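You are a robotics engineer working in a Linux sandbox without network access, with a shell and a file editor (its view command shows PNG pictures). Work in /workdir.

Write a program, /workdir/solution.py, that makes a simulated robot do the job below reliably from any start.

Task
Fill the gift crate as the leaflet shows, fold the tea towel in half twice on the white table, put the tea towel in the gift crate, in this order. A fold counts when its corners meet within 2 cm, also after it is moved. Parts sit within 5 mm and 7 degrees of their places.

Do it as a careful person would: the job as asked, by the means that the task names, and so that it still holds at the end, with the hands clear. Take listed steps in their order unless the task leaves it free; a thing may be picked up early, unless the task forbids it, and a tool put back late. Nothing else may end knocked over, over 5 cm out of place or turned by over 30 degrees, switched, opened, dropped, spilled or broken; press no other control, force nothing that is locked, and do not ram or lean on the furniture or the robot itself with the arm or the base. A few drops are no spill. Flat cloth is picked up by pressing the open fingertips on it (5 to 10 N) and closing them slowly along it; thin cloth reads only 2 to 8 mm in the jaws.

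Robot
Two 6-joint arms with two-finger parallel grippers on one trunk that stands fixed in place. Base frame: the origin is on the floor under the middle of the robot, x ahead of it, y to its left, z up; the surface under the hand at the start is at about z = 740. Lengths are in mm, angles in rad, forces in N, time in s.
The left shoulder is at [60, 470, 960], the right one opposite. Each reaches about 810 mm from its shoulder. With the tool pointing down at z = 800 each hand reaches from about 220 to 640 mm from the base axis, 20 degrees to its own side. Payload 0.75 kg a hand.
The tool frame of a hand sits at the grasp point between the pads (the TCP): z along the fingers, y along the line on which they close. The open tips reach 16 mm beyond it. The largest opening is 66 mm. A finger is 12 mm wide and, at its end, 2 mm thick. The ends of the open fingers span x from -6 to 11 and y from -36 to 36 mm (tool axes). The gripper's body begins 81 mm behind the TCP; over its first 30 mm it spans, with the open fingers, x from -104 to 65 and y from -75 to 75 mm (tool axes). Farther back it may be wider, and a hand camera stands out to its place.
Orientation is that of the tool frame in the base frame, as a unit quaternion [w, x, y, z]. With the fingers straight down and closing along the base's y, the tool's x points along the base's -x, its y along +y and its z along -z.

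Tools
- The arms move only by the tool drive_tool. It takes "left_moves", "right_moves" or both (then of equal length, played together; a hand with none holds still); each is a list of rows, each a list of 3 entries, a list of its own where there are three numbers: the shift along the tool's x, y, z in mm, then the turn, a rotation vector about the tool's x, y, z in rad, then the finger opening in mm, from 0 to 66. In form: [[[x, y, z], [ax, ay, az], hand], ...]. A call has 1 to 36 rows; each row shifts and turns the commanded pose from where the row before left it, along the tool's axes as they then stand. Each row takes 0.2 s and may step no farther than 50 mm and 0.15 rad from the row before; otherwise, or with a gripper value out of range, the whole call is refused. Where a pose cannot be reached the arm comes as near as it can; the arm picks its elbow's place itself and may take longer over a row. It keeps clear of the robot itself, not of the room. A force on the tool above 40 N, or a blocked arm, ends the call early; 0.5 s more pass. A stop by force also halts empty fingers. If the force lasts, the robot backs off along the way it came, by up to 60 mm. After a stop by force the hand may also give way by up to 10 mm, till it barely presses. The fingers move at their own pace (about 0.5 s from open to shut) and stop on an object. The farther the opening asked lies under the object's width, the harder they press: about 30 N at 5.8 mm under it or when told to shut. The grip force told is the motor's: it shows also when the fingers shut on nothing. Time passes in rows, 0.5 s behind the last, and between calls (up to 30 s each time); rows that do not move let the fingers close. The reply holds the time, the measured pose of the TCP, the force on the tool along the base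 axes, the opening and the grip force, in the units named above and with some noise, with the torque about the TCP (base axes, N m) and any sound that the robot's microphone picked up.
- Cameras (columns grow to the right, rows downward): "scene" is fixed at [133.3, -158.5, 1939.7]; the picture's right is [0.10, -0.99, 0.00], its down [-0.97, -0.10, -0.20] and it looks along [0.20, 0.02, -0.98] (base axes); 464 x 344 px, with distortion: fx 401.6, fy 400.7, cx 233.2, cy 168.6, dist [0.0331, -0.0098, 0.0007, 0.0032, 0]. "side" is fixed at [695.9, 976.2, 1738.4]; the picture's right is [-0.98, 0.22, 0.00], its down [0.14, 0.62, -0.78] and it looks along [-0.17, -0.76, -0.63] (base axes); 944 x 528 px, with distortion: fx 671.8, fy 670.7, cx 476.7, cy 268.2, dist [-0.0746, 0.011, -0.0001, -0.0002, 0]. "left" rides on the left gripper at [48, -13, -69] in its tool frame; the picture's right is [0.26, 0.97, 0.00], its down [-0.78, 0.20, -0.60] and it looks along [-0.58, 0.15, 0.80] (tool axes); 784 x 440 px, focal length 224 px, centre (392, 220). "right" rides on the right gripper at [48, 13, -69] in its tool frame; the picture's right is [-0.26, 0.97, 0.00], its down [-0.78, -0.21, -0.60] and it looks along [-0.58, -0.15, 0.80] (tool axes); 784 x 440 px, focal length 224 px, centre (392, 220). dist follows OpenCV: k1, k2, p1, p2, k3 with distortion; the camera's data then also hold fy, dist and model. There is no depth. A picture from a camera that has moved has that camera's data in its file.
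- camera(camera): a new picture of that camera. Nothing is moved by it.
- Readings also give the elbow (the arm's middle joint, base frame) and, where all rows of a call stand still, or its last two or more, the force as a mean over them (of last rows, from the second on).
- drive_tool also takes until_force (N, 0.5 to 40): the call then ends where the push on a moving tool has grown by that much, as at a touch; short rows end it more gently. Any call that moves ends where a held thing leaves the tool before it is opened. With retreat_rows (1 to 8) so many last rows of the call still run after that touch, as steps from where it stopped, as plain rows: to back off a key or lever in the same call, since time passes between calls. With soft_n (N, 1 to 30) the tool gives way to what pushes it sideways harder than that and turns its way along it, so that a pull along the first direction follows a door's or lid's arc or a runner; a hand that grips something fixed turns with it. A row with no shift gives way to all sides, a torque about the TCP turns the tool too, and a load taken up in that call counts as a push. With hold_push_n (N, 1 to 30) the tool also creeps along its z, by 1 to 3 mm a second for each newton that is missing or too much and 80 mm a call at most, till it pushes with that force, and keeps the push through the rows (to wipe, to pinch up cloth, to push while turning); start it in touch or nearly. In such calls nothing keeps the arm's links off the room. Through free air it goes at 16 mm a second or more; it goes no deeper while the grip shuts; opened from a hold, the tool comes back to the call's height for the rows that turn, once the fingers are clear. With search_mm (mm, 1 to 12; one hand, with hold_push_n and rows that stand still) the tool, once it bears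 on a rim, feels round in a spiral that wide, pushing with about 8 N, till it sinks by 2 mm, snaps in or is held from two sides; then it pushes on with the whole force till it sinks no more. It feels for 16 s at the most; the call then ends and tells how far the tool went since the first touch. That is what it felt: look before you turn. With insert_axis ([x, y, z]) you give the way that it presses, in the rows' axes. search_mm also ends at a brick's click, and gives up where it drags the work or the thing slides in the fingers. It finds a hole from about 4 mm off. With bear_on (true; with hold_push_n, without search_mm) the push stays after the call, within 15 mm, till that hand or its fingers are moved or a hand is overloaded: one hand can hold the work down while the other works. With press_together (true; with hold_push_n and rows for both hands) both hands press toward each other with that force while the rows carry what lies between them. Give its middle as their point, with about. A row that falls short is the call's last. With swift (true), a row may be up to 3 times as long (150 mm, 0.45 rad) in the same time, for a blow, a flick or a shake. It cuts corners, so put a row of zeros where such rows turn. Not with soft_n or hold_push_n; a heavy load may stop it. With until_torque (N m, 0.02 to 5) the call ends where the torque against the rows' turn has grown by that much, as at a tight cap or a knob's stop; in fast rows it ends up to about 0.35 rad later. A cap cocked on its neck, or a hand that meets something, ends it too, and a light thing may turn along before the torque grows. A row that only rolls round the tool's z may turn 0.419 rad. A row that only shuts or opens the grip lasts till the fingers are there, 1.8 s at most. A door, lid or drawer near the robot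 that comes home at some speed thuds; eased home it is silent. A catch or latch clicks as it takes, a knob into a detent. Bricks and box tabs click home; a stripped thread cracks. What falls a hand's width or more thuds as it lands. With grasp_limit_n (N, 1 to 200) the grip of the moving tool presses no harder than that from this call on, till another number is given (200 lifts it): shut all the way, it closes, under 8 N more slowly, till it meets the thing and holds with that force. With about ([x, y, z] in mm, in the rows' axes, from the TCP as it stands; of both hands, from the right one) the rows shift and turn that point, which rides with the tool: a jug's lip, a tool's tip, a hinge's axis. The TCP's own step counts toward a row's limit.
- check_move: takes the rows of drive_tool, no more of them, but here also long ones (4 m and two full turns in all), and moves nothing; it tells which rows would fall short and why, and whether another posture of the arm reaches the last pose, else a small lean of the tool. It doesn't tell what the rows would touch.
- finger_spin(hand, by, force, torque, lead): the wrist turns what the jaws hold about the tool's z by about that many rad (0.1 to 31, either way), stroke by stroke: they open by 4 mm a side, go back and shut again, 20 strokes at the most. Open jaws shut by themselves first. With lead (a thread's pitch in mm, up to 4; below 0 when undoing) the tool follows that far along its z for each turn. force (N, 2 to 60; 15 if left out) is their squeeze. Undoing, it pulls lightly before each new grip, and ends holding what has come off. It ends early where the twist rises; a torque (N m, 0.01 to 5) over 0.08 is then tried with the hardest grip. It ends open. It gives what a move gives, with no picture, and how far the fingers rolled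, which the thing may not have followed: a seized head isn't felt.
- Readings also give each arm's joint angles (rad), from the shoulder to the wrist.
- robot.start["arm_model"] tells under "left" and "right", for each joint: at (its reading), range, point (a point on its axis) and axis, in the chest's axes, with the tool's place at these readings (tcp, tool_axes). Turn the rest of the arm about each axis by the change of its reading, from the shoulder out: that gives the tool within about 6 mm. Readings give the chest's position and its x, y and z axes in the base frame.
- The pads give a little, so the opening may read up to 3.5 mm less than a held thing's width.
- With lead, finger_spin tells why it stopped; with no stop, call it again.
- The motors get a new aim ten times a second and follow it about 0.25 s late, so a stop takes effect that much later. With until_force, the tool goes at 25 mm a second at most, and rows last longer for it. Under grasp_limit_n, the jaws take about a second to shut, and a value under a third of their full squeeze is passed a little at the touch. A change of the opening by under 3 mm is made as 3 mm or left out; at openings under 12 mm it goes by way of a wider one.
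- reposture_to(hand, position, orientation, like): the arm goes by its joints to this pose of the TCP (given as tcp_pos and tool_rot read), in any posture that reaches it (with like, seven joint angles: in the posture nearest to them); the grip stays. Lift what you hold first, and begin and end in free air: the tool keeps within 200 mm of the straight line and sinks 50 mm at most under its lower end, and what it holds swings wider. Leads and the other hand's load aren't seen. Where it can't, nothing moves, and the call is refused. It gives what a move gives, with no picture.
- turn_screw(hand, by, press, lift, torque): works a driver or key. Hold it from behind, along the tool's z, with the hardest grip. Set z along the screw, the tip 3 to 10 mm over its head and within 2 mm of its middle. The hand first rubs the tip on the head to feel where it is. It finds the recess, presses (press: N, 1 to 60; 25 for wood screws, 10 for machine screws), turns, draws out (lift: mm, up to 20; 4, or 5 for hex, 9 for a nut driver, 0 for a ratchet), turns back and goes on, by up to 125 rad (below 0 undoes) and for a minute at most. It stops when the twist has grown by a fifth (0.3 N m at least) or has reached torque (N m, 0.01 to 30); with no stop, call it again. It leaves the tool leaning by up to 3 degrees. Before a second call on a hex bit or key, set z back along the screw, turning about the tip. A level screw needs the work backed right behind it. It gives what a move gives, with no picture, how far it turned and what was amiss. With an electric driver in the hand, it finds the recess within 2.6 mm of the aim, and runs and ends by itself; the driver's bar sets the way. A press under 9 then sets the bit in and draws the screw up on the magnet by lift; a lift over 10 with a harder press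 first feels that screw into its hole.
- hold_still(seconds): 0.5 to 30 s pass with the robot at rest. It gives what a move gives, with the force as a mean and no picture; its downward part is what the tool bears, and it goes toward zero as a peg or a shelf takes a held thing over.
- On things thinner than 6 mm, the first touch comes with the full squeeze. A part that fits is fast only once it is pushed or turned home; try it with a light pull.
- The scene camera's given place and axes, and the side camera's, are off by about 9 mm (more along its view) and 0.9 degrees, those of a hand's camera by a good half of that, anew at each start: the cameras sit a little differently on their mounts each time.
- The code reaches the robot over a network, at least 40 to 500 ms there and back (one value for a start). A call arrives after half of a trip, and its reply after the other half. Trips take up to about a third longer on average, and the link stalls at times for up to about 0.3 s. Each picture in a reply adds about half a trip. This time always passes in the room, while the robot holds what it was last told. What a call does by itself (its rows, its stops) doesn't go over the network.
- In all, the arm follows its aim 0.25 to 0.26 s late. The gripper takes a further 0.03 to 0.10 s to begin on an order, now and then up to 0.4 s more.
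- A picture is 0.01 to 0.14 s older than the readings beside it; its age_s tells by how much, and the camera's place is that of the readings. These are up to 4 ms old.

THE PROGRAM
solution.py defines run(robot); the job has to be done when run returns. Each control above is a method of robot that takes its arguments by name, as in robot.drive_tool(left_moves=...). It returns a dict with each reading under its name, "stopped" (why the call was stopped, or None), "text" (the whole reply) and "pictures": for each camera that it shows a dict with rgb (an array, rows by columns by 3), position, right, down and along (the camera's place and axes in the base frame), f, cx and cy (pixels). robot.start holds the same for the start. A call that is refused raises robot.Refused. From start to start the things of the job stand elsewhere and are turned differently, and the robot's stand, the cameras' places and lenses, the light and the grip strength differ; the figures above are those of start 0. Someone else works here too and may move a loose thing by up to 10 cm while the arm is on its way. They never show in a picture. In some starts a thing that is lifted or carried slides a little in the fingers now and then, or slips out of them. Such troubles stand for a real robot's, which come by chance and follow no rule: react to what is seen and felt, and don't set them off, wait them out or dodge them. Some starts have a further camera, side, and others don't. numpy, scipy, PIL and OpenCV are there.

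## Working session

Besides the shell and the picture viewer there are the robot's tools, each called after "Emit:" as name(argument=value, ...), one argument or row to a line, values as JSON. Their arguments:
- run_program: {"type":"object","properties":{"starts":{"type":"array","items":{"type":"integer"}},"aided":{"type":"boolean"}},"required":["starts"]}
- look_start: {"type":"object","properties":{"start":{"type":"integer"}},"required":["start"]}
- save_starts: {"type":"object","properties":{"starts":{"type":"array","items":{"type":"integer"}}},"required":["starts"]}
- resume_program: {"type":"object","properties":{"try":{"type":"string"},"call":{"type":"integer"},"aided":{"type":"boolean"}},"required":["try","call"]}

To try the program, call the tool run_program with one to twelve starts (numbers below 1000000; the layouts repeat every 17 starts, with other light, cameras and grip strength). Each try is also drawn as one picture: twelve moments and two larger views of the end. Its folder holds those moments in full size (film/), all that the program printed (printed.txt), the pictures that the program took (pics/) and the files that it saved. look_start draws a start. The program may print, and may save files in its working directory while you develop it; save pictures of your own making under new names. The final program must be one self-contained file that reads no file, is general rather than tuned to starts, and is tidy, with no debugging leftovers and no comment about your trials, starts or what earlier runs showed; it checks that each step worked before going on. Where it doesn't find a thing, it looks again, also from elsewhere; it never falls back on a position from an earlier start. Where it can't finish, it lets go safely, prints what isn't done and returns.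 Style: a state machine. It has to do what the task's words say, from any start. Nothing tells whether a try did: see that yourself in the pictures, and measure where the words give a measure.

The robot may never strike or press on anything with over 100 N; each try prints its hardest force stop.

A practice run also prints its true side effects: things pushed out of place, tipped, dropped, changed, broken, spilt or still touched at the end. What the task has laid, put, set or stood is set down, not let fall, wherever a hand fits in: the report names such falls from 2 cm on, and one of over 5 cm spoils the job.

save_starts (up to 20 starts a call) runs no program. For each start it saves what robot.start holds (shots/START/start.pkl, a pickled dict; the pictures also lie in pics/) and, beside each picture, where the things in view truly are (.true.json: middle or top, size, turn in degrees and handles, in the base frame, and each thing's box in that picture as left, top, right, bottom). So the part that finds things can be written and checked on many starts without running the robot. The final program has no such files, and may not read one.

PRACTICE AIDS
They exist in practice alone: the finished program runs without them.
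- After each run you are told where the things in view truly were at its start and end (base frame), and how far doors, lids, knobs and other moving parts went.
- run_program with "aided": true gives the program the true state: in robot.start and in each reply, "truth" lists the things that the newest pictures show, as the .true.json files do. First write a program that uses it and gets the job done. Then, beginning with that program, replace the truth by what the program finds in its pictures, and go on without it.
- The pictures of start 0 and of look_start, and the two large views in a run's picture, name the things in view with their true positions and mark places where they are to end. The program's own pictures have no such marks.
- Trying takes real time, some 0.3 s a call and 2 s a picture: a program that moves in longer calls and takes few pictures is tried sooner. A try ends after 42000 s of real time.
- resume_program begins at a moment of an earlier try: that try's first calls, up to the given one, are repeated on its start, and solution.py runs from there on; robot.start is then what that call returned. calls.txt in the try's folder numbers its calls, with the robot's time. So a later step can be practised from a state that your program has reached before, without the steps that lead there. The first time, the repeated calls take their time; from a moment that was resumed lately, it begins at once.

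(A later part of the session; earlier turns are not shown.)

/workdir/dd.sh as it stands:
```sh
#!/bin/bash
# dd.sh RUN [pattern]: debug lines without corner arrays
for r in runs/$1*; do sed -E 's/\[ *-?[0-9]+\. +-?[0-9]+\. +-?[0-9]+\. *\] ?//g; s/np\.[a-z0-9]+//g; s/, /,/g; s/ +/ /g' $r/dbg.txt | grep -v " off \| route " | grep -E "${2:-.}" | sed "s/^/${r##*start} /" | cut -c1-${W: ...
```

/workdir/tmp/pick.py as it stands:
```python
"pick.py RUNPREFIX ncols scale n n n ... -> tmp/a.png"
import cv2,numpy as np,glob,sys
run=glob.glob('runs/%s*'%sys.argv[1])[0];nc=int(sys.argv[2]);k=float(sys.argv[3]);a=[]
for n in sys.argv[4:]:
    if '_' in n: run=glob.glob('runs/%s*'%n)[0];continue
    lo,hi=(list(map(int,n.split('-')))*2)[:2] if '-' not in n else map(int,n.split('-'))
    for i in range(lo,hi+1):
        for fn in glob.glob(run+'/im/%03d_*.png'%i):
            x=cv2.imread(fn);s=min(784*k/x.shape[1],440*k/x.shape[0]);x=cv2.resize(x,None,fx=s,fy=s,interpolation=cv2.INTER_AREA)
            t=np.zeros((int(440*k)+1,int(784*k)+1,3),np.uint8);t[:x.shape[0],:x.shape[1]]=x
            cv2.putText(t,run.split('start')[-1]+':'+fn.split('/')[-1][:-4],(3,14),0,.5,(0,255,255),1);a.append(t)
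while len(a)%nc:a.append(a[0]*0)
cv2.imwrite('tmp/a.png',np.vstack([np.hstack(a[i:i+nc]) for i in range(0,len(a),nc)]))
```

```bash
cd /workdir && cat src/h_fill.py
```

```text
# --------------------------------------------------------------------------
# Filling the crate. Each step returns the state that follows it.
# --------------------------------------------------------------------------

State = enum.Enum("State", """
    SURVEY NEXT_PART FIND_PART PICK CARRY HAND_OVER SET_ASIDE PLACE CHECK_PART INSPECT_PART RESCUE_PART
    MAKE_ROOM LIFT_TOWEL TAKE_DIAGONAL TAKE_EDGE SPREAD TAKE_END FIRST_FOLD CHECK_FIRST TURN_TOWEL PEEL_CORNERS
    CLAMP_CORNERS SECOND_FOLD CHECK_SECOND TAKE_FOLDED STOW CHECK_STOWED RESCUE_TOWEL DONE""")
HOPS = [(0, 0), (1, 0), (1, 180), (1, 65), (1, -115), (1, -65), (1, 115), (1.8, 0), (1.8, 180)]  # steps, degrees


class Packer:
    def __init__(self, bench):
        self.bench = bench
        self.left, self.right = bench.arms
        self.part = None

    def survey(self):
        """Find all the things, and calibrate the arms and the scene camera on them."""
        bench = self.bench
        for arm in bench.arms:
            bench.align(arm)
        bench.park()
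        above = bench.look()
        finders = {DIVIDER_IN_BLOCK: find_divider, FULL_HOLDER: find_holder}
        finders.update({jar: functools.partial(find_jar, jar) for jar in JARS.values()})
        for model, find in finders.items():
            fit = find(above, *WORK_AREA)
            bench.mark(model, *((above, fit) if fit else bench.search(find)))
        leaflet = find_leaflet(above, *WORK_AREA)
        if leaflet is not None:
            bench.mark(LEAFLET, above, leaflet)
        self.note_places(above)
        bench.locate_crate()
        bench.move(bench.aside(self.right))
        view, fit = bench.acquire(self.left, DIVIDER_IN_BLOCK, find_divider, 300)
        bench.sighted(view, bench.marks[DIVIDER_IN_BLOCK], fit)
        bench.recognise(view, FULL_HOLDER, 7, 0.03)
        bench.observe(bench.peek(self.left, fit.pose[:3, 3], 260, 0.9, 0.5), DIVIDER_IN_BLOCK)
        for yaw, lean in ((-1.6, 0.3), (-0.9, 0.0)):
            bench.go(self.left, pose((400, 80, 930), downward(yaw, lean)))
            bench.observe(bench.look(self.left), CRATE)
        if leaflet is None:  # the shelf may hide it from above
            with contextlib.suppress(Trouble):
                bench.mark(LEAFLET, *bench.search(find_leaflet))
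        self.note_places(above)
        return State.NEXT_PART

    def note_places(self, above):
        bench = self.bench
        above.T = above.placed(bench.scene.error)
        bench.edges = table_edges(above)
        block, holder = bench.marks[DIVIDER_IN_BLOCK].pose, bench.marks[FULL_HOLDER].pose
        bench.fixtures.update({HOLDER: holder, BLOCK: block})
        if LEAFLET in bench.marks:
            bench.fixtures[LEAFLET] = bench.marks[LEAFLET].pose
        for part in bench.parts:
            if part.model is DIVIDER:
                part.pose = block @ IN_BLOCK
            else:
                part.pose = holder @ IN_HOLDER[part.name] if part.name in IN_HOLDER else bench.marks[part.model].pose
        heap = bench.towel_points(above, cell=7, z=TABLE + 20) - 20 * UP
        bench.heap = [(Solid(np.vstack([heap, (heap + heap.mean(0)) / 2 + 55 * UP])), pose())] if len(heap) else []
        dbg('places', *[err(p, p.pose)[:2] for p in bench.parts], vec(*bench.edges), bench.fixtures.get(LEAFLET, pose())[:2, 3], heap.mean(0))  # DEV

    def find_part(self):
        """Look for a part that is not where it was: in its stand, which may have been moved, or anywhere else."""
        bench, part, tried, found = self.bench, self.part, [], []
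        bench.forget(part)
        for view, lead in ((view, lead) for view, area in bench.views(part.last) for lead in self.leads(part, view, *area)):
            if not any(lead.model is other.model and lead.model.alike(lead.pose, other.pose) for other in tried):
                tried.append(lead)
                found.append(self.confirm(part, view, lead))
                if found[-1][0] < 0.42:
                    break
        doubt, fit = cheapest(found)
        if doubt > 0.6:
            raise Trouble("it is nowhere to be seen")
        if fit.model is DIVIDER_IN_BLOCK:
            bench.fixtures[BLOCK] = standing(fit.pose)
            part.pose = bench.fixtures[BLOCK] @ IN_BLOCK
        elif HOLDER in fit.model.members:
            bench.fixtures[HOLDER] = standing(fit.pose)
            for utensil in bench.parts[bench.parts.index(part):]:
                if utensil is part or utensil.pose is not None and utensil.pose[2, 2] > 0.9:
                    utensil.pose = bench.fixtures[HOLDER] @ IN_HOLDER[utensil.name]
        else:
            part.pose = bench.resting(part.model, fit.pose)
        part.finds.append(part.pose)
        dbg('found', part.name, doubt, err(part, part.pose))  # DEV
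        return State.PICK

    def leads(self, part, view, low, high):
        """The fits within reach of what looks like the part in a view: upright, in a stand or not, and lying."""
        bench, jar = self.bench, part.model in JARS.values()
        view = bench.masked(view, models=[LEAFLET, *JARS.values()] + [CRATE] * (not jar))
        if jar:
            finders = [functools.partial(find_jar, part.model)]
        elif part.model is DIVIDER:
            finders = [find_divider, functools.partial(find_divider, model=DIVIDER)]
        else:
            finders = [functools.partial(find_holder, model=FULL_HOLDER if part.model is SPOON else DIPPER_IN_HOLDER)]
        for find in finders + [functools.partial(find_lying, part.model)]:
            fit = find(view, low, high)
            dbg('  lead', view.arm and view.arm.side, fit.merit, fit.pose[:3, 3].round(), fit.pose[:3, 2]) if fit else 0  # DEV
            if fit is not None and min(norm((fit.pose[:3, 3] - arm.shoulder)[:2]) for arm in bench.arms) < 760:
                yield fit

    def confirm(self, part, view, lead):
        """Follow up a lead with two close looks. Gives the doubt that is left, from 0 to 1, and the fit."""
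        bench, model = self.bench, lead.model
        middle = apply(lead.pose, model.middle)
        arm, rise = bench.nearest(middle), (view.eye - middle) / (view.eye - middle)[2]
        bench.move(bench.aside(bench.other(arm)))
        views = [bench.masked(bench.peek(arm, middle, 230, yaw)) for yaw in (-0.5, 0.5)]
        options = []
        for height in (0, 18, 36) if model is part.model else (0,):  # it may lie on something
            fit = Belief(shifted(lead.pose, height * rise), (7, 7, 4), (0.05, 0.05, 0.08), pose(middle + height * rise))
            for close in views + views[:1]:
                fit = model.refit(close, fit, bench.crate)
            T = fit.pose @ (pose() if model is part.model else IN_HOLDER.get(part.name, IN_BLOCK))
            merits = [part.model.refit(close, Belief(T, 1.5, 0.015), bench.crate).merit for close in views]
            failures = sum(part.model.alike(T, earlier) for earlier in part.finds)
            options.append((1 - np.mean(merits) + 0.08 * failures + height / 400, fit))
            dbg('  confirm', height, vec(*merits), failures, apply(T, part.model.middle), T[:3, 2], err(part, T))  # DEV
        return cheapest(options)

    def get_clear(self, part):
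        """Let go of all but a part that is still properly held, and rise."""
        bench = self.bench
        if part.arm is not None and not part.grip.fits(part.arm.width) and 1.2 < part.arm.width < part.grip.width:
            self.put_away(part)
        if part.arm is not None and not part.grip.fits(part.arm.width):
            part.last, part.arm = part.arm.pose @ part.in_hand, None
        elif part.arm is None and (part.packed or part.pose is not None):
            part.last, part.pose = bench.place_of(part) if part.packed else part.pose, None
        part.packed = part.checked = False
        for arm in sorted(bench.arms, key=lambda arm: arm is part.arm):
            if arm is not part.arm:
                bench.squeeze(arm, max(arm.opening, arm.width + 10))
            if arm.pose[2, 3] < TABLE + 150:
                with contextlib.suppress(Trouble):
                    bench.withdraw(arm, 45 * (UP if arm is part.arm else -arm.goal[:3, 2]))

    def rescue_part(self):
        """After a mishap: see where the crate stands, and go on with the part if it is still held."""
        bench, part = self.bench, self.part
        missed = part.arm is None and part.pose is not None and not part.packed
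        self.get_clear(part)
        bench.follow_crate()
        if part.arm is None:
            at_home = norm(gap(part.last, bench.crate @ part.home)[:2]) < 10 and part.last[2, 2] > 0.9
            return State.INSPECT_PART if at_home and not missed else State.FIND_PART
        bench.check_load(part)
        return State.CARRY

    def ways(self, arm, part, T, placing=False):
        return accesses(arm, part, T, self.bench.obstacles(part), self.bench.heap, placing)

    def placings(self, part):
        return self.ways(self.right, part, self.bench.crate @ part.home, True)

    def best_pick(self, part, T, placings):
        """(cost, arm, grip, turned pose) for the best way to get a part from T into the crate without setting it down."""
        direct = cheapest((pick[0] + placing[0], self.right, *pick[1:]) for pick in self.ways(self.right, part, T)
                          for placing in placings if pick[1] is placing[1])
        if direct[1] is not None or part.model in JARS.values():
            return direct
        cost, pick = handover(part, self.left, self.ways(self.left, part, T), self.right, placings)[:2]
        return direct if pick is None else (cost, self.left, *pick[1:])

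    def sight(self, arm, part, belief, models):
        """What is known of the part's pose after a look with the hand's camera, to which some models are fitted in turn."""
        view, fit = self.bench.look(arm, alone=True), belief
        for model in models:
            fit = model.refit(view, fit)
        dbg('  sight', part.name, fit.count, fit.merit, g6(fit.x), 'err', err(part, fit.pose))  # DEV
        if fit.merit < (0.4 if isinstance(belief, Belief) and part.arm is None else 0.2):
            raise Trouble("it is not where it was")
        return fit

    def close_in(self, arm, part, grip, T, shift, turn):
        """Guide the hand onto a part that is expected at T, and shut it. Gives the part's pose in the hand."""
        bench, holder = self.bench, self.bench.fixtures[HOLDER]
        belief, models = Belief(T, shift, turn, pose(apply(T, part.model.middle))), [part.model]
        if part.name in IN_HOLDER and part.model.alike(T, holder @ IN_HOLDER[part.name]):
            models.insert(0, joined((HOLDER, inv(T) @ holder), (part.model, pose())))  # this shows better how far away it is
        grip.cost += 1  # unless it works, another grip comes first next time
        oblique = side_look(arm, T @ grip.tool, bench.surroundings(arm)) if grip.width < 30 else None
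        if oblique is not None:
            bench.go(arm, oblique, OPEN)
            with contextlib.suppress(Trouble):
                belief = self.sight(arm, part, belief, models)
        bench.go(arm, backed(belief.pose @ grip.tool, 65), OPEN)
        belief = self.sight(arm, part, belief, models)
        bench.move(Path(arm).open(grip.wide).line(backed(belief.pose @ grip.tool, 28), 25))
        bench.settle(arm, tries=1)
        T = self.sight(arm, part, belief, models).pose
        bench.move(Path(arm).line(backed(T @ grip.tool, 24)).line(T @ grip.tool, 12))
        if grip.scrapes:
            bench.move(Path(arm).correct(height=False).by(np.clip(gap(arm.goal, arm.pose)[2], -2, 3) * UP + 0.5 * UP))
        else:
            bench.settle(arm, within=2.0, tries=1)
        bench.squeeze(arm, 0)
        dbg('  closed', arm.width, g6(gap(T @ grip.tool, arm.pose)))  # DEV
        if not grip.fits(arm.width) or arm.width < 0.6 * grip.width:
            raise Trouble("the fingers missed it")
        grip.cost -= 1
        held = inv(arm.pose) @ T
        return shifted(held, -EY * apply(held @ grip.tool, TIP)[1])

    def take(self, part, arm, grip, T):
        bench = self.bench
        dbg('pick', part.name, arm.side, gs(grip))  # DEV
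        bench.make_way(bench.other(arm), T, 450)
        part.in_hand = self.close_in(arm, part, grip, T, vec(7, 7, 2), vec(0.015, 0.015, 0.02))
        part.arm, part.grip, part.pose = arm, grip, None
        bench.forget(part)
        bench.move(Path(arm).by(8 * UP).line(reachable(arm, arm.goal, 48 * UP), 14))
        bench.check_load(part)

    def pick(self):
        part = self.part
        choice = self.best_pick(part, part.pose, self.placings(part))
        if choice[1] is None:
            choice = cheapest((cost, arm, grip, T) for arm in self.bench.arms
                              for cost, grip, T in self.ways(arm, part, part.pose))
        if choice[1] is None:
            raise Trouble("no hand can take it")
        self.take(part, *choice[1:])
        return State.CARRY

    def carry(self):
        """Choose how the part gets from the hand that holds it to its place."""
        part, placings = self.part, self.placings(self.part)
        if part.arm is self.right and any(placing[1] is part.grip for placing in placings):
            return State.PLACE
        if part.arm is self.left and part.model not in JARS.values():
            return State.HAND_OVER
        return State.SET_ASIDE

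    def hand_over(self):
        bench, part, giver, taker = self.bench, self.part, self.left, self.right
        plan = handover(part, giver, [(0, part.grip)], taker, self.placings(part))
        if plan[1] is None:
            return State.SET_ASIDE
        _, _, (_, grip, _), T, turn = plan
        dbg('hand over', gs(grip), plan[0], T[:3, 3], heading(T[:3, 0]), heading(turn[:3, 0]))  # DEV
        bench.make_way(taker, T, 250)
        bench.go(giver, T @ inv(part.in_hand))
        bench.check_load(part)
        held = self.close_in(taker, part, grip, giver.pose @ part.in_hand @ turn, 4.0, 0.025)
        bench.squeeze(giver, part.grip.wide)
        part.arm, part.grip, part.in_hand = taker, grip, held
        bench.move(Path(giver).line(backed(giver.goal, 50), 25))
        return State.PLACE

    def free_places(self, part, wish):
        """Poses in which the held part can be set on the table: standing ones first, and those nearest to a wish."""
        bench = self.bench
        room = bench.free_space(bench.things(part) + bench.heap)
        spots, space = FLOOR[::8, ::8].reshape(-1, 3), room[::8, ::8].ravel()
        cost = np.linalg.norm(spots - wish, axis=1) + 300 * ramp(space, 75, 30) + 1e4 * (space < 26)
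        attitudes = [ROUND[:1]] * (part.model in JARS.values()) + [[turn @ part.model.lying for turn in ROUND[::3]]]
        for attitude in attitudes:
            for spot, turn in itertools.product(spots[np.argsort(cost)[:70]], attitude):
                if at_floor(room, spot + apply(turn, part.model.points)).min() > 5:
                    T = access(part.arm, part, pose(spot) @ turn, part.grip, part.grip.wide, bench.obstacles())[1]
< truncated lines 271-291 >
...      path.open(opening).line(T)
        bench.move(path)

    def set_aside(self):
        """Put the part where it can be taken with a better grip, or by the other hand."""
        bench, part, placings = self.bench, self.part, self.placings(self.part)
        for T in self.free_places(part, vec(420, -20, TABLE)):
            if self.best_pick(part, T, placings)[1] is not None:
                dbg('set aside', T[:3, 3])  # DEV
                self.put_down(part, T)
                return State.PICK
        raise Trouble("there is no room to set it down")

    def put_away(self, part):
        """Set a held part on the nearest free place."""
        for T in itertools.islice(self.free_places(part, at_height(part.arm.pose[:3, 3], TABLE)), 1):
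            self.put_down(part, T)

    def watch(self, part):
        """Measure the held part against the crate; a thin one from the side as well, which shows best how it leans."""
        bench = self.bench
        bench.check_load(part, *map(bench.look_at_crate, bench.arms[part.model in JARS.values():]))

    def vantage(self, point, tool, nearest):
        """A pose from which the left hand's camera sees a point under the right hand at `tool`.

        That is best from the hand's side, past all that stands there, and not along a wall of the crate.
        """
        obstacles = self.bench.obstacles() + [(hand(OPEN), shifted(tool, z * UP)) for z in (0, -50)]
        screens = [(solid, inv(T)) for solid, T in self.bench.things() + [(hand(8), shifted(tool, -20 * UP))]]

        def hidden(spot, eye):
            line = spot + np.arange(10, 220, 6)[:, None] * unit(eye - spot)
            return ramp(min(solid.distance(apply(T, line), 6) for solid, T in screens), 6, 0)

        def cost(T):
            eye = (T @ self.left.seat)[:3, 3]
            sight = at_height(point - eye, 0)
            askew = abs(wrap(heading(sight) - heading(self.bench.crate[:3, 0]), math.pi / 2))
            return (20 * ramp(clearance(hand(OPEN), T, obstacles, 40), 40, 20) + self.left.strain(T) / 2 + norm(sight) / 100
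                    + 3 * abs(unit(sight) @ toward(tool_yaw(tool))) + 2.5 * ramp(askew, 0.3, 0.08)
                    + 2 * sum(hidden(point + z * UP, eye) for z in (-5, 20)))
        return min((gaze(self.left, point, distance, yaw, lean) for distance in range(nearest, 470, 40)
                    for yaw in (0, -0.4, 0.4, -0.8, 0.8) for lean in (0.85, 0.6)), key=cost)

    def thread(self, arm, part, T, end):
        """Start the divider into its slots, first at one `end` and then at the other. Tells whether both are in.

        It leans, so that an edge leads, and is swept across each slot as it comes down.
        """
        def held(along, across, depths, roll):
            span = 2 * DIVIDER.high[0] * end
            R = rot((0, np.subtract(*depths) / span, np.subtract(*across) / span)) @ rot(roll * EX)
            return T @ pose((along * end, np.mean(across), part.entry - np.mean(depths)), R) @ inv(part.in_hand)

        def awkwardness(side):
            tool = held(0, (0, 0), (0, 0), -side * 12 * DEG)
            return arm.strain(tool) + 5 * ramp(clearance(hand(6), tool, [(hand(OPEN), self.left.pose)]), 30, 10)
        side = min((1, -1), key=awkwardness)
        path = Path(arm)
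        for rows, along, across, depths, roll in (
                (4, -2.5, (-4.2, -4), (-5, -22), 12), (4, -2.5, (-4.2, -4), (4.5, -16), 12),
                (11, -2.5, (3.8, -4), (10.5, -14), 12), (5, 4, (2, -4.2), (10, -8), 11),
                (5, 4, (2, -4.2), (10, 5), 11), (11, 4, (1, 4.2), (10, 11.5), 11), (4, 1.5, (0, 0), (12, 12), 0)):
            path.line(held(along, side * vec(*across), depths, -side * roll * DEG), rows=rows)
        self.bench.move(path)
        self.bench.move(Path(arm).by(min(gap(arm.pose, arm.goal)[2], 0) * UP, 2))
        self.watch(part)
        off = gap(np.eye(4), inv(T) @ arm.pose @ part.in_hand)
        dbg('  thread', end, g6(off), g6(gap(arm.goal, arm.pose)), arm.force, seat_err(part))  # DEV
        return abs(off[4]) < 2.3 * DEG and off[2] + DIVIDER.high[0] * abs(off[4]) < part.entry - 4

    def plant(self, arm, part, home):
        """Start a utensil into its socket. Where its foot meets the rim, lift it off, look again and try next to that place."""
        bench = self.bench
        for steps, angle in HOPS[:1] + HOPS:
            hop = 1.7 * steps * toward(tool_yaw(arm.goal) + angle * DEG)
            self.line_up(arm, part, home, (6, 3), hop)
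            for depth in (9, 14):  # beside the socket, the wall of a bay lets it sink a little way
                bench.move(Path(arm).line(shifted(self.over_seat(part, home, -depth), hop), 2))
                dbg('  plant', steps, angle, g6(gap(self.over_seat(part, home, 0), arm.pose)), arm.force, seat_err(part))  # DEV
                if gap(self.over_seat(part, home, -depth), arm.pose)[2] > 4.5:
                    break
            else:
                self.watch(part)
                dbg('  foot', gap(bench.crate @ home, arm.pose @ part.in_hand)[:3])  # DEV
                if norm(gap(bench.crate @ home, arm.pose @ part.in_hand)[:2]) < 6.5:
                    return
            bench.move(Path(arm).by((depth + 8) * UP, 5))
        raise Trouble("it does not go in")

    def sink(self, arm, part, T):
        """Lower the part to T. Where it meets an edge, lift it off and try next to that place."""
        for steps, angle in HOPS:
            seat = shifted(T, 2.7 * steps * toward(tool_yaw(arm.goal) + angle * DEG)) @ inv(part.in_hand)
            height, stalls = gap(seat, arm.pose)[2], 0
            if steps:
                self.bench.move(Path(arm).line(shifted(arm.goal, (arm.pose - arm.goal)[2, 3] * UP + 4 * UP), 4)
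                                .line(shifted(seat, (height + 4) * UP), 3))
                self.bench.settle(arm, within=0.8, tries=1)
            while height > 1.0 and stalls < 2:
                press = 5 if height > part.entry - 7 else 14
                path = Path(arm).correct(0 if stalls else 0.8, height=False)
                self.bench.move(path.line(shifted(seat, max(height - press, -2.5) * UP), press / 3))
                before, height = height, gap(seat, arm.pose)[2]
                dbg('  sink', steps, angle, g6(gap(seat, arm.pose)), arm.force)  # DEV
                stalls = stalls + 1 if height > before - 2 else 0
            if height < 8:
                return
        raise Trouble("it does not go in")

    def centre(self, arm, part, home):
        """Nudge a jar that stands in its bay to the middle of it."""
        bench = self.bench
        for _ in range(2):
            self.watch(part)
            off = at_height(gap(arm.pose @ part.in_hand, bench.crate @ home)[:3], 0)
            dbg('  centre', off, seat_err(part))  # DEV
            if norm(off) < 1.8:
                return
            bench.move(Path(arm).by(5 * UP, 3).by(off, 2).wait(1).by(-5 * UP, 2.5))

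    def over_seat(self, part, home, height):
        """The hand's pose when the held part is at some height over the entry to its `home` in the crate."""
        return shifted(self.bench.crate @ home, (part.entry + height) * UP) @ inv(part.in_hand)

    def line_up(self, arm, part, home, heights, aside=0 * UP):
        """Come down over the part's place by some heights, with a look before each."""
        for height in heights:
            self.watch(part)
            self.bench.move(Path(arm).line(shifted(self.over_seat(part, home, height), aside), 10))
            self.bench.settle(arm, within=0.75)

    def slot(self, arm, part, home):
        """Start the divider into its slots, trying with either end first."""
        for end in (1, -1, -1, 1):
            self.line_up(arm, part, home, (14, 12))
            if self.thread(arm, part, self.bench.crate @ home, end):
                return
            self.bench.withdraw(arm, 32 * UP, 8)
        raise Trouble("one end has missed its slot")

    def place(self):
        bench, part, arm = self.bench, self.part, self.right
        cost, turned = access(arm, part, bench.crate @ part.home, part.grip, part.grip.ajar, bench.obstacles())
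        if turned is None:
            return State.SET_ASIDE
        home, part.carried = inv(bench.crate) @ turned, part.in_hand
        dbg('place', part.name, cost)  # DEV
        above = self.over_seat(part, home, 25)
        bench.go(arm, above)
        if part.model in JARS.values():
            self.line_up(arm, part, home, (6, 3))
            self.sink(arm, part, bench.crate @ home)
            self.centre(arm, part, home)
        else:
            bench.go(self.left, self.vantage(turned[:3, 3] + 45 * UP, above, 300 if part.model is DIVIDER else 200), OPEN)
            (self.slot if part.model is DIVIDER else self.plant)(arm, part, home)
            self.sink(arm, part, bench.crate @ home)
        part.packed = True
        self.let_go(part, bench.crate @ home, part.grip.ajar)
        return State.CHECK_PART

    def sighting(self, part, views):
        """The doubt, from 0 to 1, and the part's pose, as these views show it in its place, or a utensil beside its socket."""
        bench, options = self.bench, []
        home, views = bench.crate @ part.home, [bench.masked(view, part) for view in views]
        for miss in [0 * UP] + [13 * toward(math.pi * (k + 0.5) / 3) for k in range(6)] * (part.name in IN_HOLDER):
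            T = home @ pose(miss, rot(np.cross(miss, UP) / 130))
            fit, merits = Belief(T, 2 if miss.any() else (3, 3, 3), part.wobble, T @ pose(part.model.middle)), []
            for view in views:
                fit = part.model.refit(view, fit, bench.crate)
                merits += [fit.merit] * fit.count
                if not miss.any(): dbg('verify', part.name, view.arm.side, fit.count, fit.merit, g6(self.misfit(part, fit.pose)), 'true', seat_err(part))  # DEV
            options.append((1 - sum(merits) / max(len(merits), 22) + 0.09 * miss.any(), fit.pose))
        if len(options) > 1: dbg('  beside', vec(*[o[0] for o in options]))  # DEV
        return cheapest(options)

    def misfit(self, part, T):
        """How the part's middle at T is shifted and turned from its place."""
        middle = pose(part.model.middle)
        return gap(np.eye(4), inv(self.bench.crate @ part.home @ middle) @ T @ middle)

    def seated(self, part, T):
        off = self.misfit(part, T)
        slack = min(3.8 + 0.6 * part.retries, 5) if part.model in JARS.values() else 6
        return norm(off[:2]) < slack and abs(off[2]) < 5 and norm(off[3:5]) < 6 * DEG

    def check_part(self):
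        """See from where the hands are whether the part sits in its place."""
        bench, part = self.bench, self.part
        jar = part.model in JARS.values()
        views = [bench.look_at_crate(arm) for arm in bench.arms[jar:]]
        if not jar:
            bench.move(bench.aside(self.left))
        doubt, T = self.sighting(part, views)
        part.checked = doubt < 0.4 and self.seated(part, T)
        return State.NEXT_PART

    def inspect_part(self):
        """Look at a packed part from above. Unless it sits in its place, it is taken up again."""
        bench, part, arm, views, sightings = self.bench, self.part, self.right, [], []
        part.packed = True
        bench.make_way(self.left, bench.crate @ part.home, 450)
        place = (bench.crate @ part.home)[:3, 3]
        if part.model in JARS.values():
            poses = [overhead(arm, place + y * EY, 235) for y in (50, -50, 0)]
        else:
            poses = [gaze(arm, place, 230 + part.model.high[2], yaw, lean) for yaw, lean in ((-0.7, 0.4), (0.7, 0.4), (0, 0.1))]
        for T in poses:
            bench.go(arm, T, OPEN)
            views.append(bench.look_at_crate(arm))
            if len(views) > 1:
                sightings.append(self.sighting(part, views))
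                part.checked = sightings[-1][0] < 0.52 and self.seated(part, sightings[-1][1])
                if part.checked:
                    return State.NEXT_PART
        part.last = part.pose = bench.resting(part.model, cheapest(sightings)[1])
        part.packed, part.retries = False, part.retries + 1
        dbg('NOT SEATED')  # DEV
        if part.retries > 3:
            raise Trouble("it does not sit in its place")
        return State.PICK

    def wall_grip(self, way):
        """The best grip on a wall, in the crate's frame, to slide the crate by `way`."""
        bench, arm, options = self.bench, self.right, []
        for turn, yaw, lean in itertools.product(QUARTERS, (90, -90), (0, 15, 30)):
            point = apply(turn, (Crate.INNER + 4, 0, 30)) + 20 * abs(turn[0, 0]) * EY
            tool = turn @ Grip(apply(inv(turn), point), yaw, lean, 8).tool
            T, lead = bench.crate @ tool, (bench.crate @ turn)[:3, 0] @ unit(way)
            if clearance(hand(26), T, bench.obstacles()) > 3:
                options.append((arm.strain(T) + arm.strain(shifted(T, way)) - 9 * abs(lead) - lead, tool))
        return cheapest(options)[1]

    def can_slide(self, way):
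        """Whether the crate, slid by `way`, would keep clear of the towel and of the parts that are not in it yet."""
        bench = self.bench
        loose = [(part.model, part.pose) for part in bench.parts if not part.packed]
        if any(T is None for _, T in loose):
            return False
        room = [clearance(CRATE, shifted(bench.crate, share * way), loose + bench.heap) for share in np.linspace(0, 1, 9)]
        return min(room) > min(room[0] - 3, 15)

    def slide_crate(self, place):
        """Take the crate by a wall and slide it to a place. What it holds has to be checked again after that."""
        bench, arm = self.bench, self.right
        for _ in range(4):
            bench.follow_crate()
            way = place - bench.crate[:3, 3]
            dbg('slide', way, heading(bench.crate[:3, 0]) / DEG, LOG.truth.get('gift crate', {}).get('centre'))  # DEV
            if norm(way) < 18:
                return
            tool = self.wall_grip(way)
            if tool is None:
                break
            bench.go(arm, backed(bench.crate @ tool, 70), OPEN)
            bench.look_at_crate(arm)
            bench.move(Path(arm).open(30).line(backed(bench.crate @ tool, 28), 25))
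            bench.settle(arm, tries=1)
            bench.move(Path(arm).line(bench.crate @ tool, 12).open(0).wait(1))
            held = arm.pose
            for part in bench.parts:
                part.checked = False
            try:
                if 3 < arm.width < 12:
                    bench.move(Path(arm).by(way + 4 * unit(way) + 2 * UP, 2).by(-2 * UP, 2))  # slowly, or the jars wander
            finally:
                bench.marks[CRATE] = bench.survey.landmark(shifted(bench.crate, gap(held, arm.pose)[:3]))
                bench.move(Path(arm).open(30).wait(1).by(50 * UP, 15))
        raise Trouble("the crate does not slide")
```

```bash
cd /workdir && W=220 ./dd.sh 063_start414 '\[(89[89]|90[0-4]|13[3-5][0-9]) ' | head -40; W=220 ./dd.sh 063_start402 '\[(14[0-9]|15[0-3]) ' | head -30; W=200 ./dd.sh 063 'verify' | awk '$4=="verify"' | grep -E ' (red|purple|yellow|green) jar' | awk '{print}' | wc -l
```

```text
414 [898 1417s] corner right True [ 626. -288.] -119 8 true 
414 [898 1417s] CHECK2 0.1 top [-91. -75.] outline [-95. -77.] 8 ref [-206. -469.] true (-77,-83,12) (-84,-78,13) (-18,-30,20) (-94,-72,12) L2 (8,-1,1) L3 (-20,-77,8) L4 (20,0,0) max 87
414 [898 1417s] == NEXT_PART
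414 [898 1417s] == INSPECT_PART
414 [900 1420s] crate right 26 0.75 [-0.1 -0.2 -0.3 -0.1 -0. 0.1]
414 [902 1423s] crate right 15 0.82 [ 0.5 -0.8 -0. -0. -0.1 0.1]
414 [902 1423s] verify divider right 52 0.46 [ -1.7 -13.1 -5. -0.1 0.3 -0.2] true [-1. 0.2 0. 0. 0. ]
414 [902 1423s] verify divider right 42 0.37 [ 0.1 -12.8 -1.4 0.4 1.5 -0.7] true [-1. 0.2 0. 0. 0. ]
414 [904 1425s] crate right 20 0.88 [-0.2 -0.6 0.1 -0.1 0. 0.1]
414 [904 1425s] verify divider right 52 0.43 [ -1.6 -13.2 -4.9 -0. 0.3 -0.4] true [-1. 0.2 0. 0. 0. ]
414 [904 1425s] verify divider right 42 0.33 [ -0.1 -12.7 -0.9 0.4 1. -0.5] true [-1. 0.2 0. 0. 0. ]
414 [904 1425s] verify divider right 48 0.32 [ 0.7 -11.4 -2.9 0.6 1.6 -0.3] true [-1. 0.2 0. 0. 0. ]
414 [904 1425s] NOT SEATED
414 [904 1425s] == PICK
414 [904 1425s] TROUBLE PICK no hand can take it [('pick',1831)]
414 [1330 1980s] found divider 0.57 [-13.6 30.2 -18. -7.9 90. 0. ]
414 [1330 1980s] == PICK
414 [1330 1980s] TROUBLE PICK no hand can take it [('pick',1831)]
414 [1333 1980s] GIVE UP in step PICK no hand can take it
414 [1333 1980s] == NEXT_PART
414 [1333 1980s] == INSPECT_PART
414 [1335 1985s] crate right 25 0.88 [ 1.7 1.2 0.3 -0.2 -0.1 0. ]
414 [1337 1987s] crate right 50 0.82 [ 2. 0.5 0.8 -0.1 0.2 -0. ]
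414 [1337 1987s] verify red jar right 0 0.0 [ 0. 0. 0. 0. 0. -0.] true [ -0.5 -3.1 -0.5 -85. 0. ]
414 [1337 1987s] verify red jar right 29 0.76 [-0.6 -0.8 1.1 -0.1 0.2 0. ] true [ -0.5 -3.1 -0.5 -85. 0. ]
414 [1337 1987s] == NEXT_PART
414 [1337 1987s] == INSPECT_PART
414 [1339 1989s] crate right 29 0.75 [ 1.1 1.9 0.4 -0.3 -0. 0.1]
414 [1341 1991s] crate right 36 0.83 [ 1.4 -0.1 0.9 0.1 0.1 -0. ]
414 [1341 1991s] verify purple jar right 0 0.0 [0. 0. 0. 0. 0. 0.] true [-1.8 -2.8 -0.5 80. 0. ]
414 [1341 1991s] verify purple jar right 28 0.7 [-1.5 -0.7 0.4 -0.2 0.2 -0. ] true [-1.8 -2.8 -0.5 80. 0. ]
414 [1341 1991s] == NEXT_PART
414 [1341 1991s] == INSPECT_PART
414 [1343 1993s] crate right 37 0.85 [ 1.1 0.4 1. 0.2 -0.1 0.2]
414 [1345 1995s] crate right 12 0.91 [ 1.2 0.1 -0.1 -0. -0.1 -0. ]
414 [1345 1995s] verify yellow jar right 0 0.0 [ 0. 0. 0. 0. 0. -0.] true [-2.5 -1.7 -0.5 20. 0. ]
414 [1345 1995s] verify yellow jar right 28 0.78 [-2.4 -0.6 2.6 0. 0.2 -0. ] true [-2.5 -1.7 -0.5 20. 0. ]
414 [1345 1995s] == NEXT_PART
414 [1345 1995s] == INSPECT_PART
414 [1347 1997s] crate right 30 0.86 [ 1.5 -0. 0.3 0. 0.1 0.1]
402 [140 186s] sink 0 0 [ 1.5 1. -0.4 -0.2 -0.3 0.6] [-4.2 -0.7 13.4]
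402 [141 186s] crate right 44 0.7 [-0.8 -0.6 0.2 0.2 0.2 0.2]
402 [141 186s] load right purple jar 44.0 14 0.77 [-0.8 -0.3 0.6 -0.3 -0.2 0.3] err [ 3.2 -2.2 -0.1 -0. 0.7 0. ] [-2.3 -3.3 -0.1]
402 [141 186s] load right purple jar 44.0 14 0.81 [-0.6 -0.2 0.6 -0.3 -0.5 0.2] err [ 2.7 -1.8 -0. -0. 0.7 0. ] [-1.9 -2.8 -0. ]
402 [141 186s] centre [-2.07 -0.75 0. ] [ 2.8 1.1 -0.5 68. 0. ]
402 [143 189s] crate right 44 0.73 [-0.4 -1.5 -0. 0.3 0.2 0.3]
402 [143 189s] load right purple jar 44.0 14 0.79 [-0.6 -0.3 0.3 -0.1 -0.2 0.1] err [ 2.9 -2.2 -0.3 -0. 0.9 0. ] [-2.2 -3.1 -0.3]
402 [143 189s] load right purple jar 44.0 14 0.77 [-0.7 -0.4 0.3 -0. -0.4 0.1] err [ 2.2 -1.9 -0. -0. 0.7 0. ] [-1.9 -2.3 -0. ]
402 [143 189s] centre [ 0.41 -1.92 0. ] [ 3.7 3.1 -0.5 68. 0. ]
402 [146 194s] == CHECK_PART
402 [147 194s] crate right 71 0.73 [-0.9 0.1 0.2 0. 0.1 -0.1]
402 [147 194s] verify purple jar right 4 0.0 [-0.9 2.4 -1. 0.1 -0.1 0. ] true [-0.3 3. -0.5 68. 0. ]
402 [147 194s] == NEXT_PART
402 [147 194s] == INSPECT_PART
402 [149 196s] crate right 85 0.86 [-0.3 -0.7 0.2 -0.3 0. -0. ]
402 [151 198s] crate right 98 0.86 [-1. -0.6 0.2 -0.2 0.1 0. ]
402 [151 198s] verify purple jar right 21 0.7 [-2.7 3.6 1.7 -0.1 -0. -0. ] true [-0.3 3. -0.5 68. 0. ]
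402 [151 198s] verify purple jar right 36 0.66 [-2.1 4.4 1.8 -0.1 -0.1 -0.1] true [-0.3 3. -0.5 68. 0. ]
402 [153 199s] crate right 94 0.86 [-0.8 -0.4 0.4 -0.2 0.1 0. ]
402 [153 199s] verify purple jar right 21 0.71 [-2.5 3.5 1.9 -0.1 -0. -0.1] true [-0.3 3. -0.5 68. 0. ]
402 [153 199s] verify purple jar right 36 0.65 [-2.1 4.3 1.9 -0.1 -0.1 -0.1] true [-0.3 3. -0.5 68. 0. ]
402 [153 199s] verify purple jar right 23 0.63 [-2.2 4. 3.2 -0. -0. -0.1] true [-0.3 3. -0.5 68. 0. ]
402 [153 199s] NOT SEATED
402 [153 199s] == PICK
402 [153 199s] pick purple jar right /0/w44
135
```

```bash
cd /workdir && python tmp/pick.py 063_start414 2 0.9 898-904 2>&1 | tail -3
```

```text
(no output)
```

View /workdir/tmp/a.png

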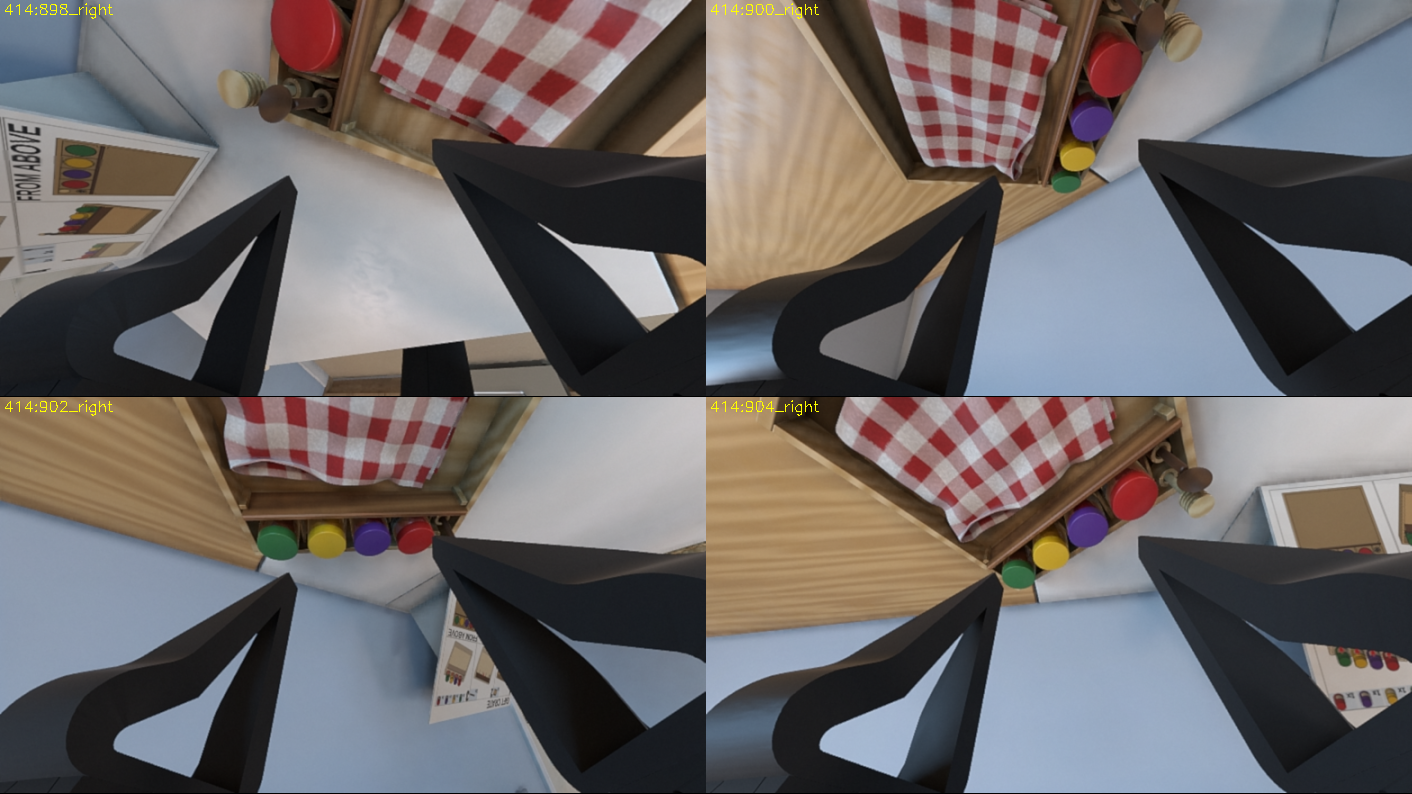

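```bash
cd /workdir && W=230 ./dd.sh 063_start400 '\[(34[0-9]|35[0-6]|41[5-9]|42[0-8]) ' | cut -c1-200; W=230 ./dd.sh 063_start407 '\[(37[5-9]|38[0-7]) '| cut -c1-200;  W=230 ./dd.sh 063_start415 '\[(30[3-9]|3[1-4][0-9]|35[01]) '| cut -c1-200; W=230 ./dd.sh 063_start410 '\[(5[6-7][0-9]|58[0-2]) '| cut -c1-200
```

```text
400 [343 440s] stretch 433.77 [ 1. 2. 1. 3. 7. 18.] [ 4.1 -8.6 1.3] [3.1 8.5 1.1] 
400 [343 440s] == TAKE_EDGE
400 [344 442s] drew [1.8,2.2] | 
400 [345 445s] drew [1.8,2.2] | 
400 [346 447s] drew [1.8,2.2] | 
400 [347 451s] drew [1.8,2.5] | 
400 [348 451s] laid 195.3 97.29 -170.0
400 [349 453s] drew [1.8,2.5] | 
400 [355 460s] STOP left hand out of reach,approached as far as the arm can: row 2 (row 2: the arm would meet the other arm; short by 30.0 mm and 0.0 rad)
400 [356 460s] TROUBLE TAKE_EDGE it is out of reach [('take_edge',2738),('find_corner',2615),('view_corner',2608)]
400 [415 557s] stretch 461.95 [-3. -1. -2. -1.] [ 3. -1.8 1.5] [3.2 2.6 1.4] 
400 [415 557s] == TAKE_EDGE
400 [416 558s] drew [1.4,1.8] | 
400 [417 561s] drew [1.4,1.8] | 
400 [418 563s] drew [1.4,1.8] | 
400 [419 567s] drew [1.4,1.8] | 
400 [420 567s] laid 195.3 97.29 -125.0
400 [421 569s] drew [1.4,1.8] | 
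400 [428 577s] TROUBLE TAKE_EDGE a corner is not to be seen [('take_edge',2738),('find_corner',2615),('view_corner',2612)]
407 [378 459s] stretch 433.17 [-4. -3. -0. 5. 9.] [ 4.5 -4.5 0.2] [3.5 6.8 0.5] 
407 [378 459s] == TAKE_EDGE
407 [379 460s] drew [1.9,1.9] | 
407 [380 463s] drew [1.9,1.9] | 
407 [381 464s] drew [1.9,1.9] | 
407 [382 468s] drew [1.9,1.9] | 
407 [383 468s] laid 195.3 97.29 -54.8
407 [384 470s] drew [1.9,1.9] | 
407 [387 474s] corner left True [ 408. -204.] 35 39 true 
407 [387 474s] TROUBLE TAKE_EDGE the hands cannot get there [('take_edge',2740),('pinch',2407),('aim',2385)]
415 [303 466s] follow [-0.9 -1.3 1.4 0.1 -1.1 0.7]
415 [303 466s] site 238.44 -288.67
415 [303 466s] == LIFT_TOWEL
415 [303 466s] CYCLE 1
415 [303 466s] TUNE 
415 [307 472s] aim ('left',array([311., -2.,743.]),0,21)
415 [311 487s] pressed (6.7,5.2,array([5.,2.,1.]),12) 
415 [312 489s] STOP stopped in row 2 (left hand): the held thing left the tool; the commanded pose is now the measured one
415 [315 491s] lifted [3.1] 
415 [316 495s] drew [3.1] | 
415 [316 495s] == TAKE_DIAGONAL
415 [317 499s] drew [2.9] | 
415 [320 506s] drew [2.9] | 
415 [323 512s] drew [2.9] | 
415 [331 522s] lowest 22.89 true 
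415 [332 526s] drew [2.9] | 
415 [335 531s] drew [2.9] | 
415 [343 541s] lowest 6.03 true 
415 [347 547s] caught 0.4 
415 [349 551s] drew [2.9] | 
415 [351 553s] TROUBLE TAKE_DIAGONAL the fingers do not catch it [('take_diagonal',2686)]
410 [560 761s] drew [1.8] | 
410 [560 761s] == RESCUE_TOWEL
410 [563 770s] drew [1.8] | 
410 [564 772s] == LIFT_TOWEL
410 [568 778s] aim ('right',array([331., 22.,743.]),57,21)
410 [572 787s] pressed (6.1,27.4,array([10.,-0., 3.]),10) 
410 [575 790s] lifted [2.5] 
410 [576 792s] drew [2.5] | 
410 [576 792s] == TAKE_DIAGONAL
410 [577 796s] drew [2.5] | 
410 [580 801s] drew [2.3] | 
410 [582 803s] TROUBLE TAKE_DIAGONAL the hands cannot get there [('take_diagonal',2681),('catch',2536),('facing',2519)]
```

```bash
cd /workdir && python tmp/pick.py 063_start400 4 0.45 345-359 063_start400 418-431 063_start407 379-390 2>&1 | tail -3
```

```text
(no output)
```

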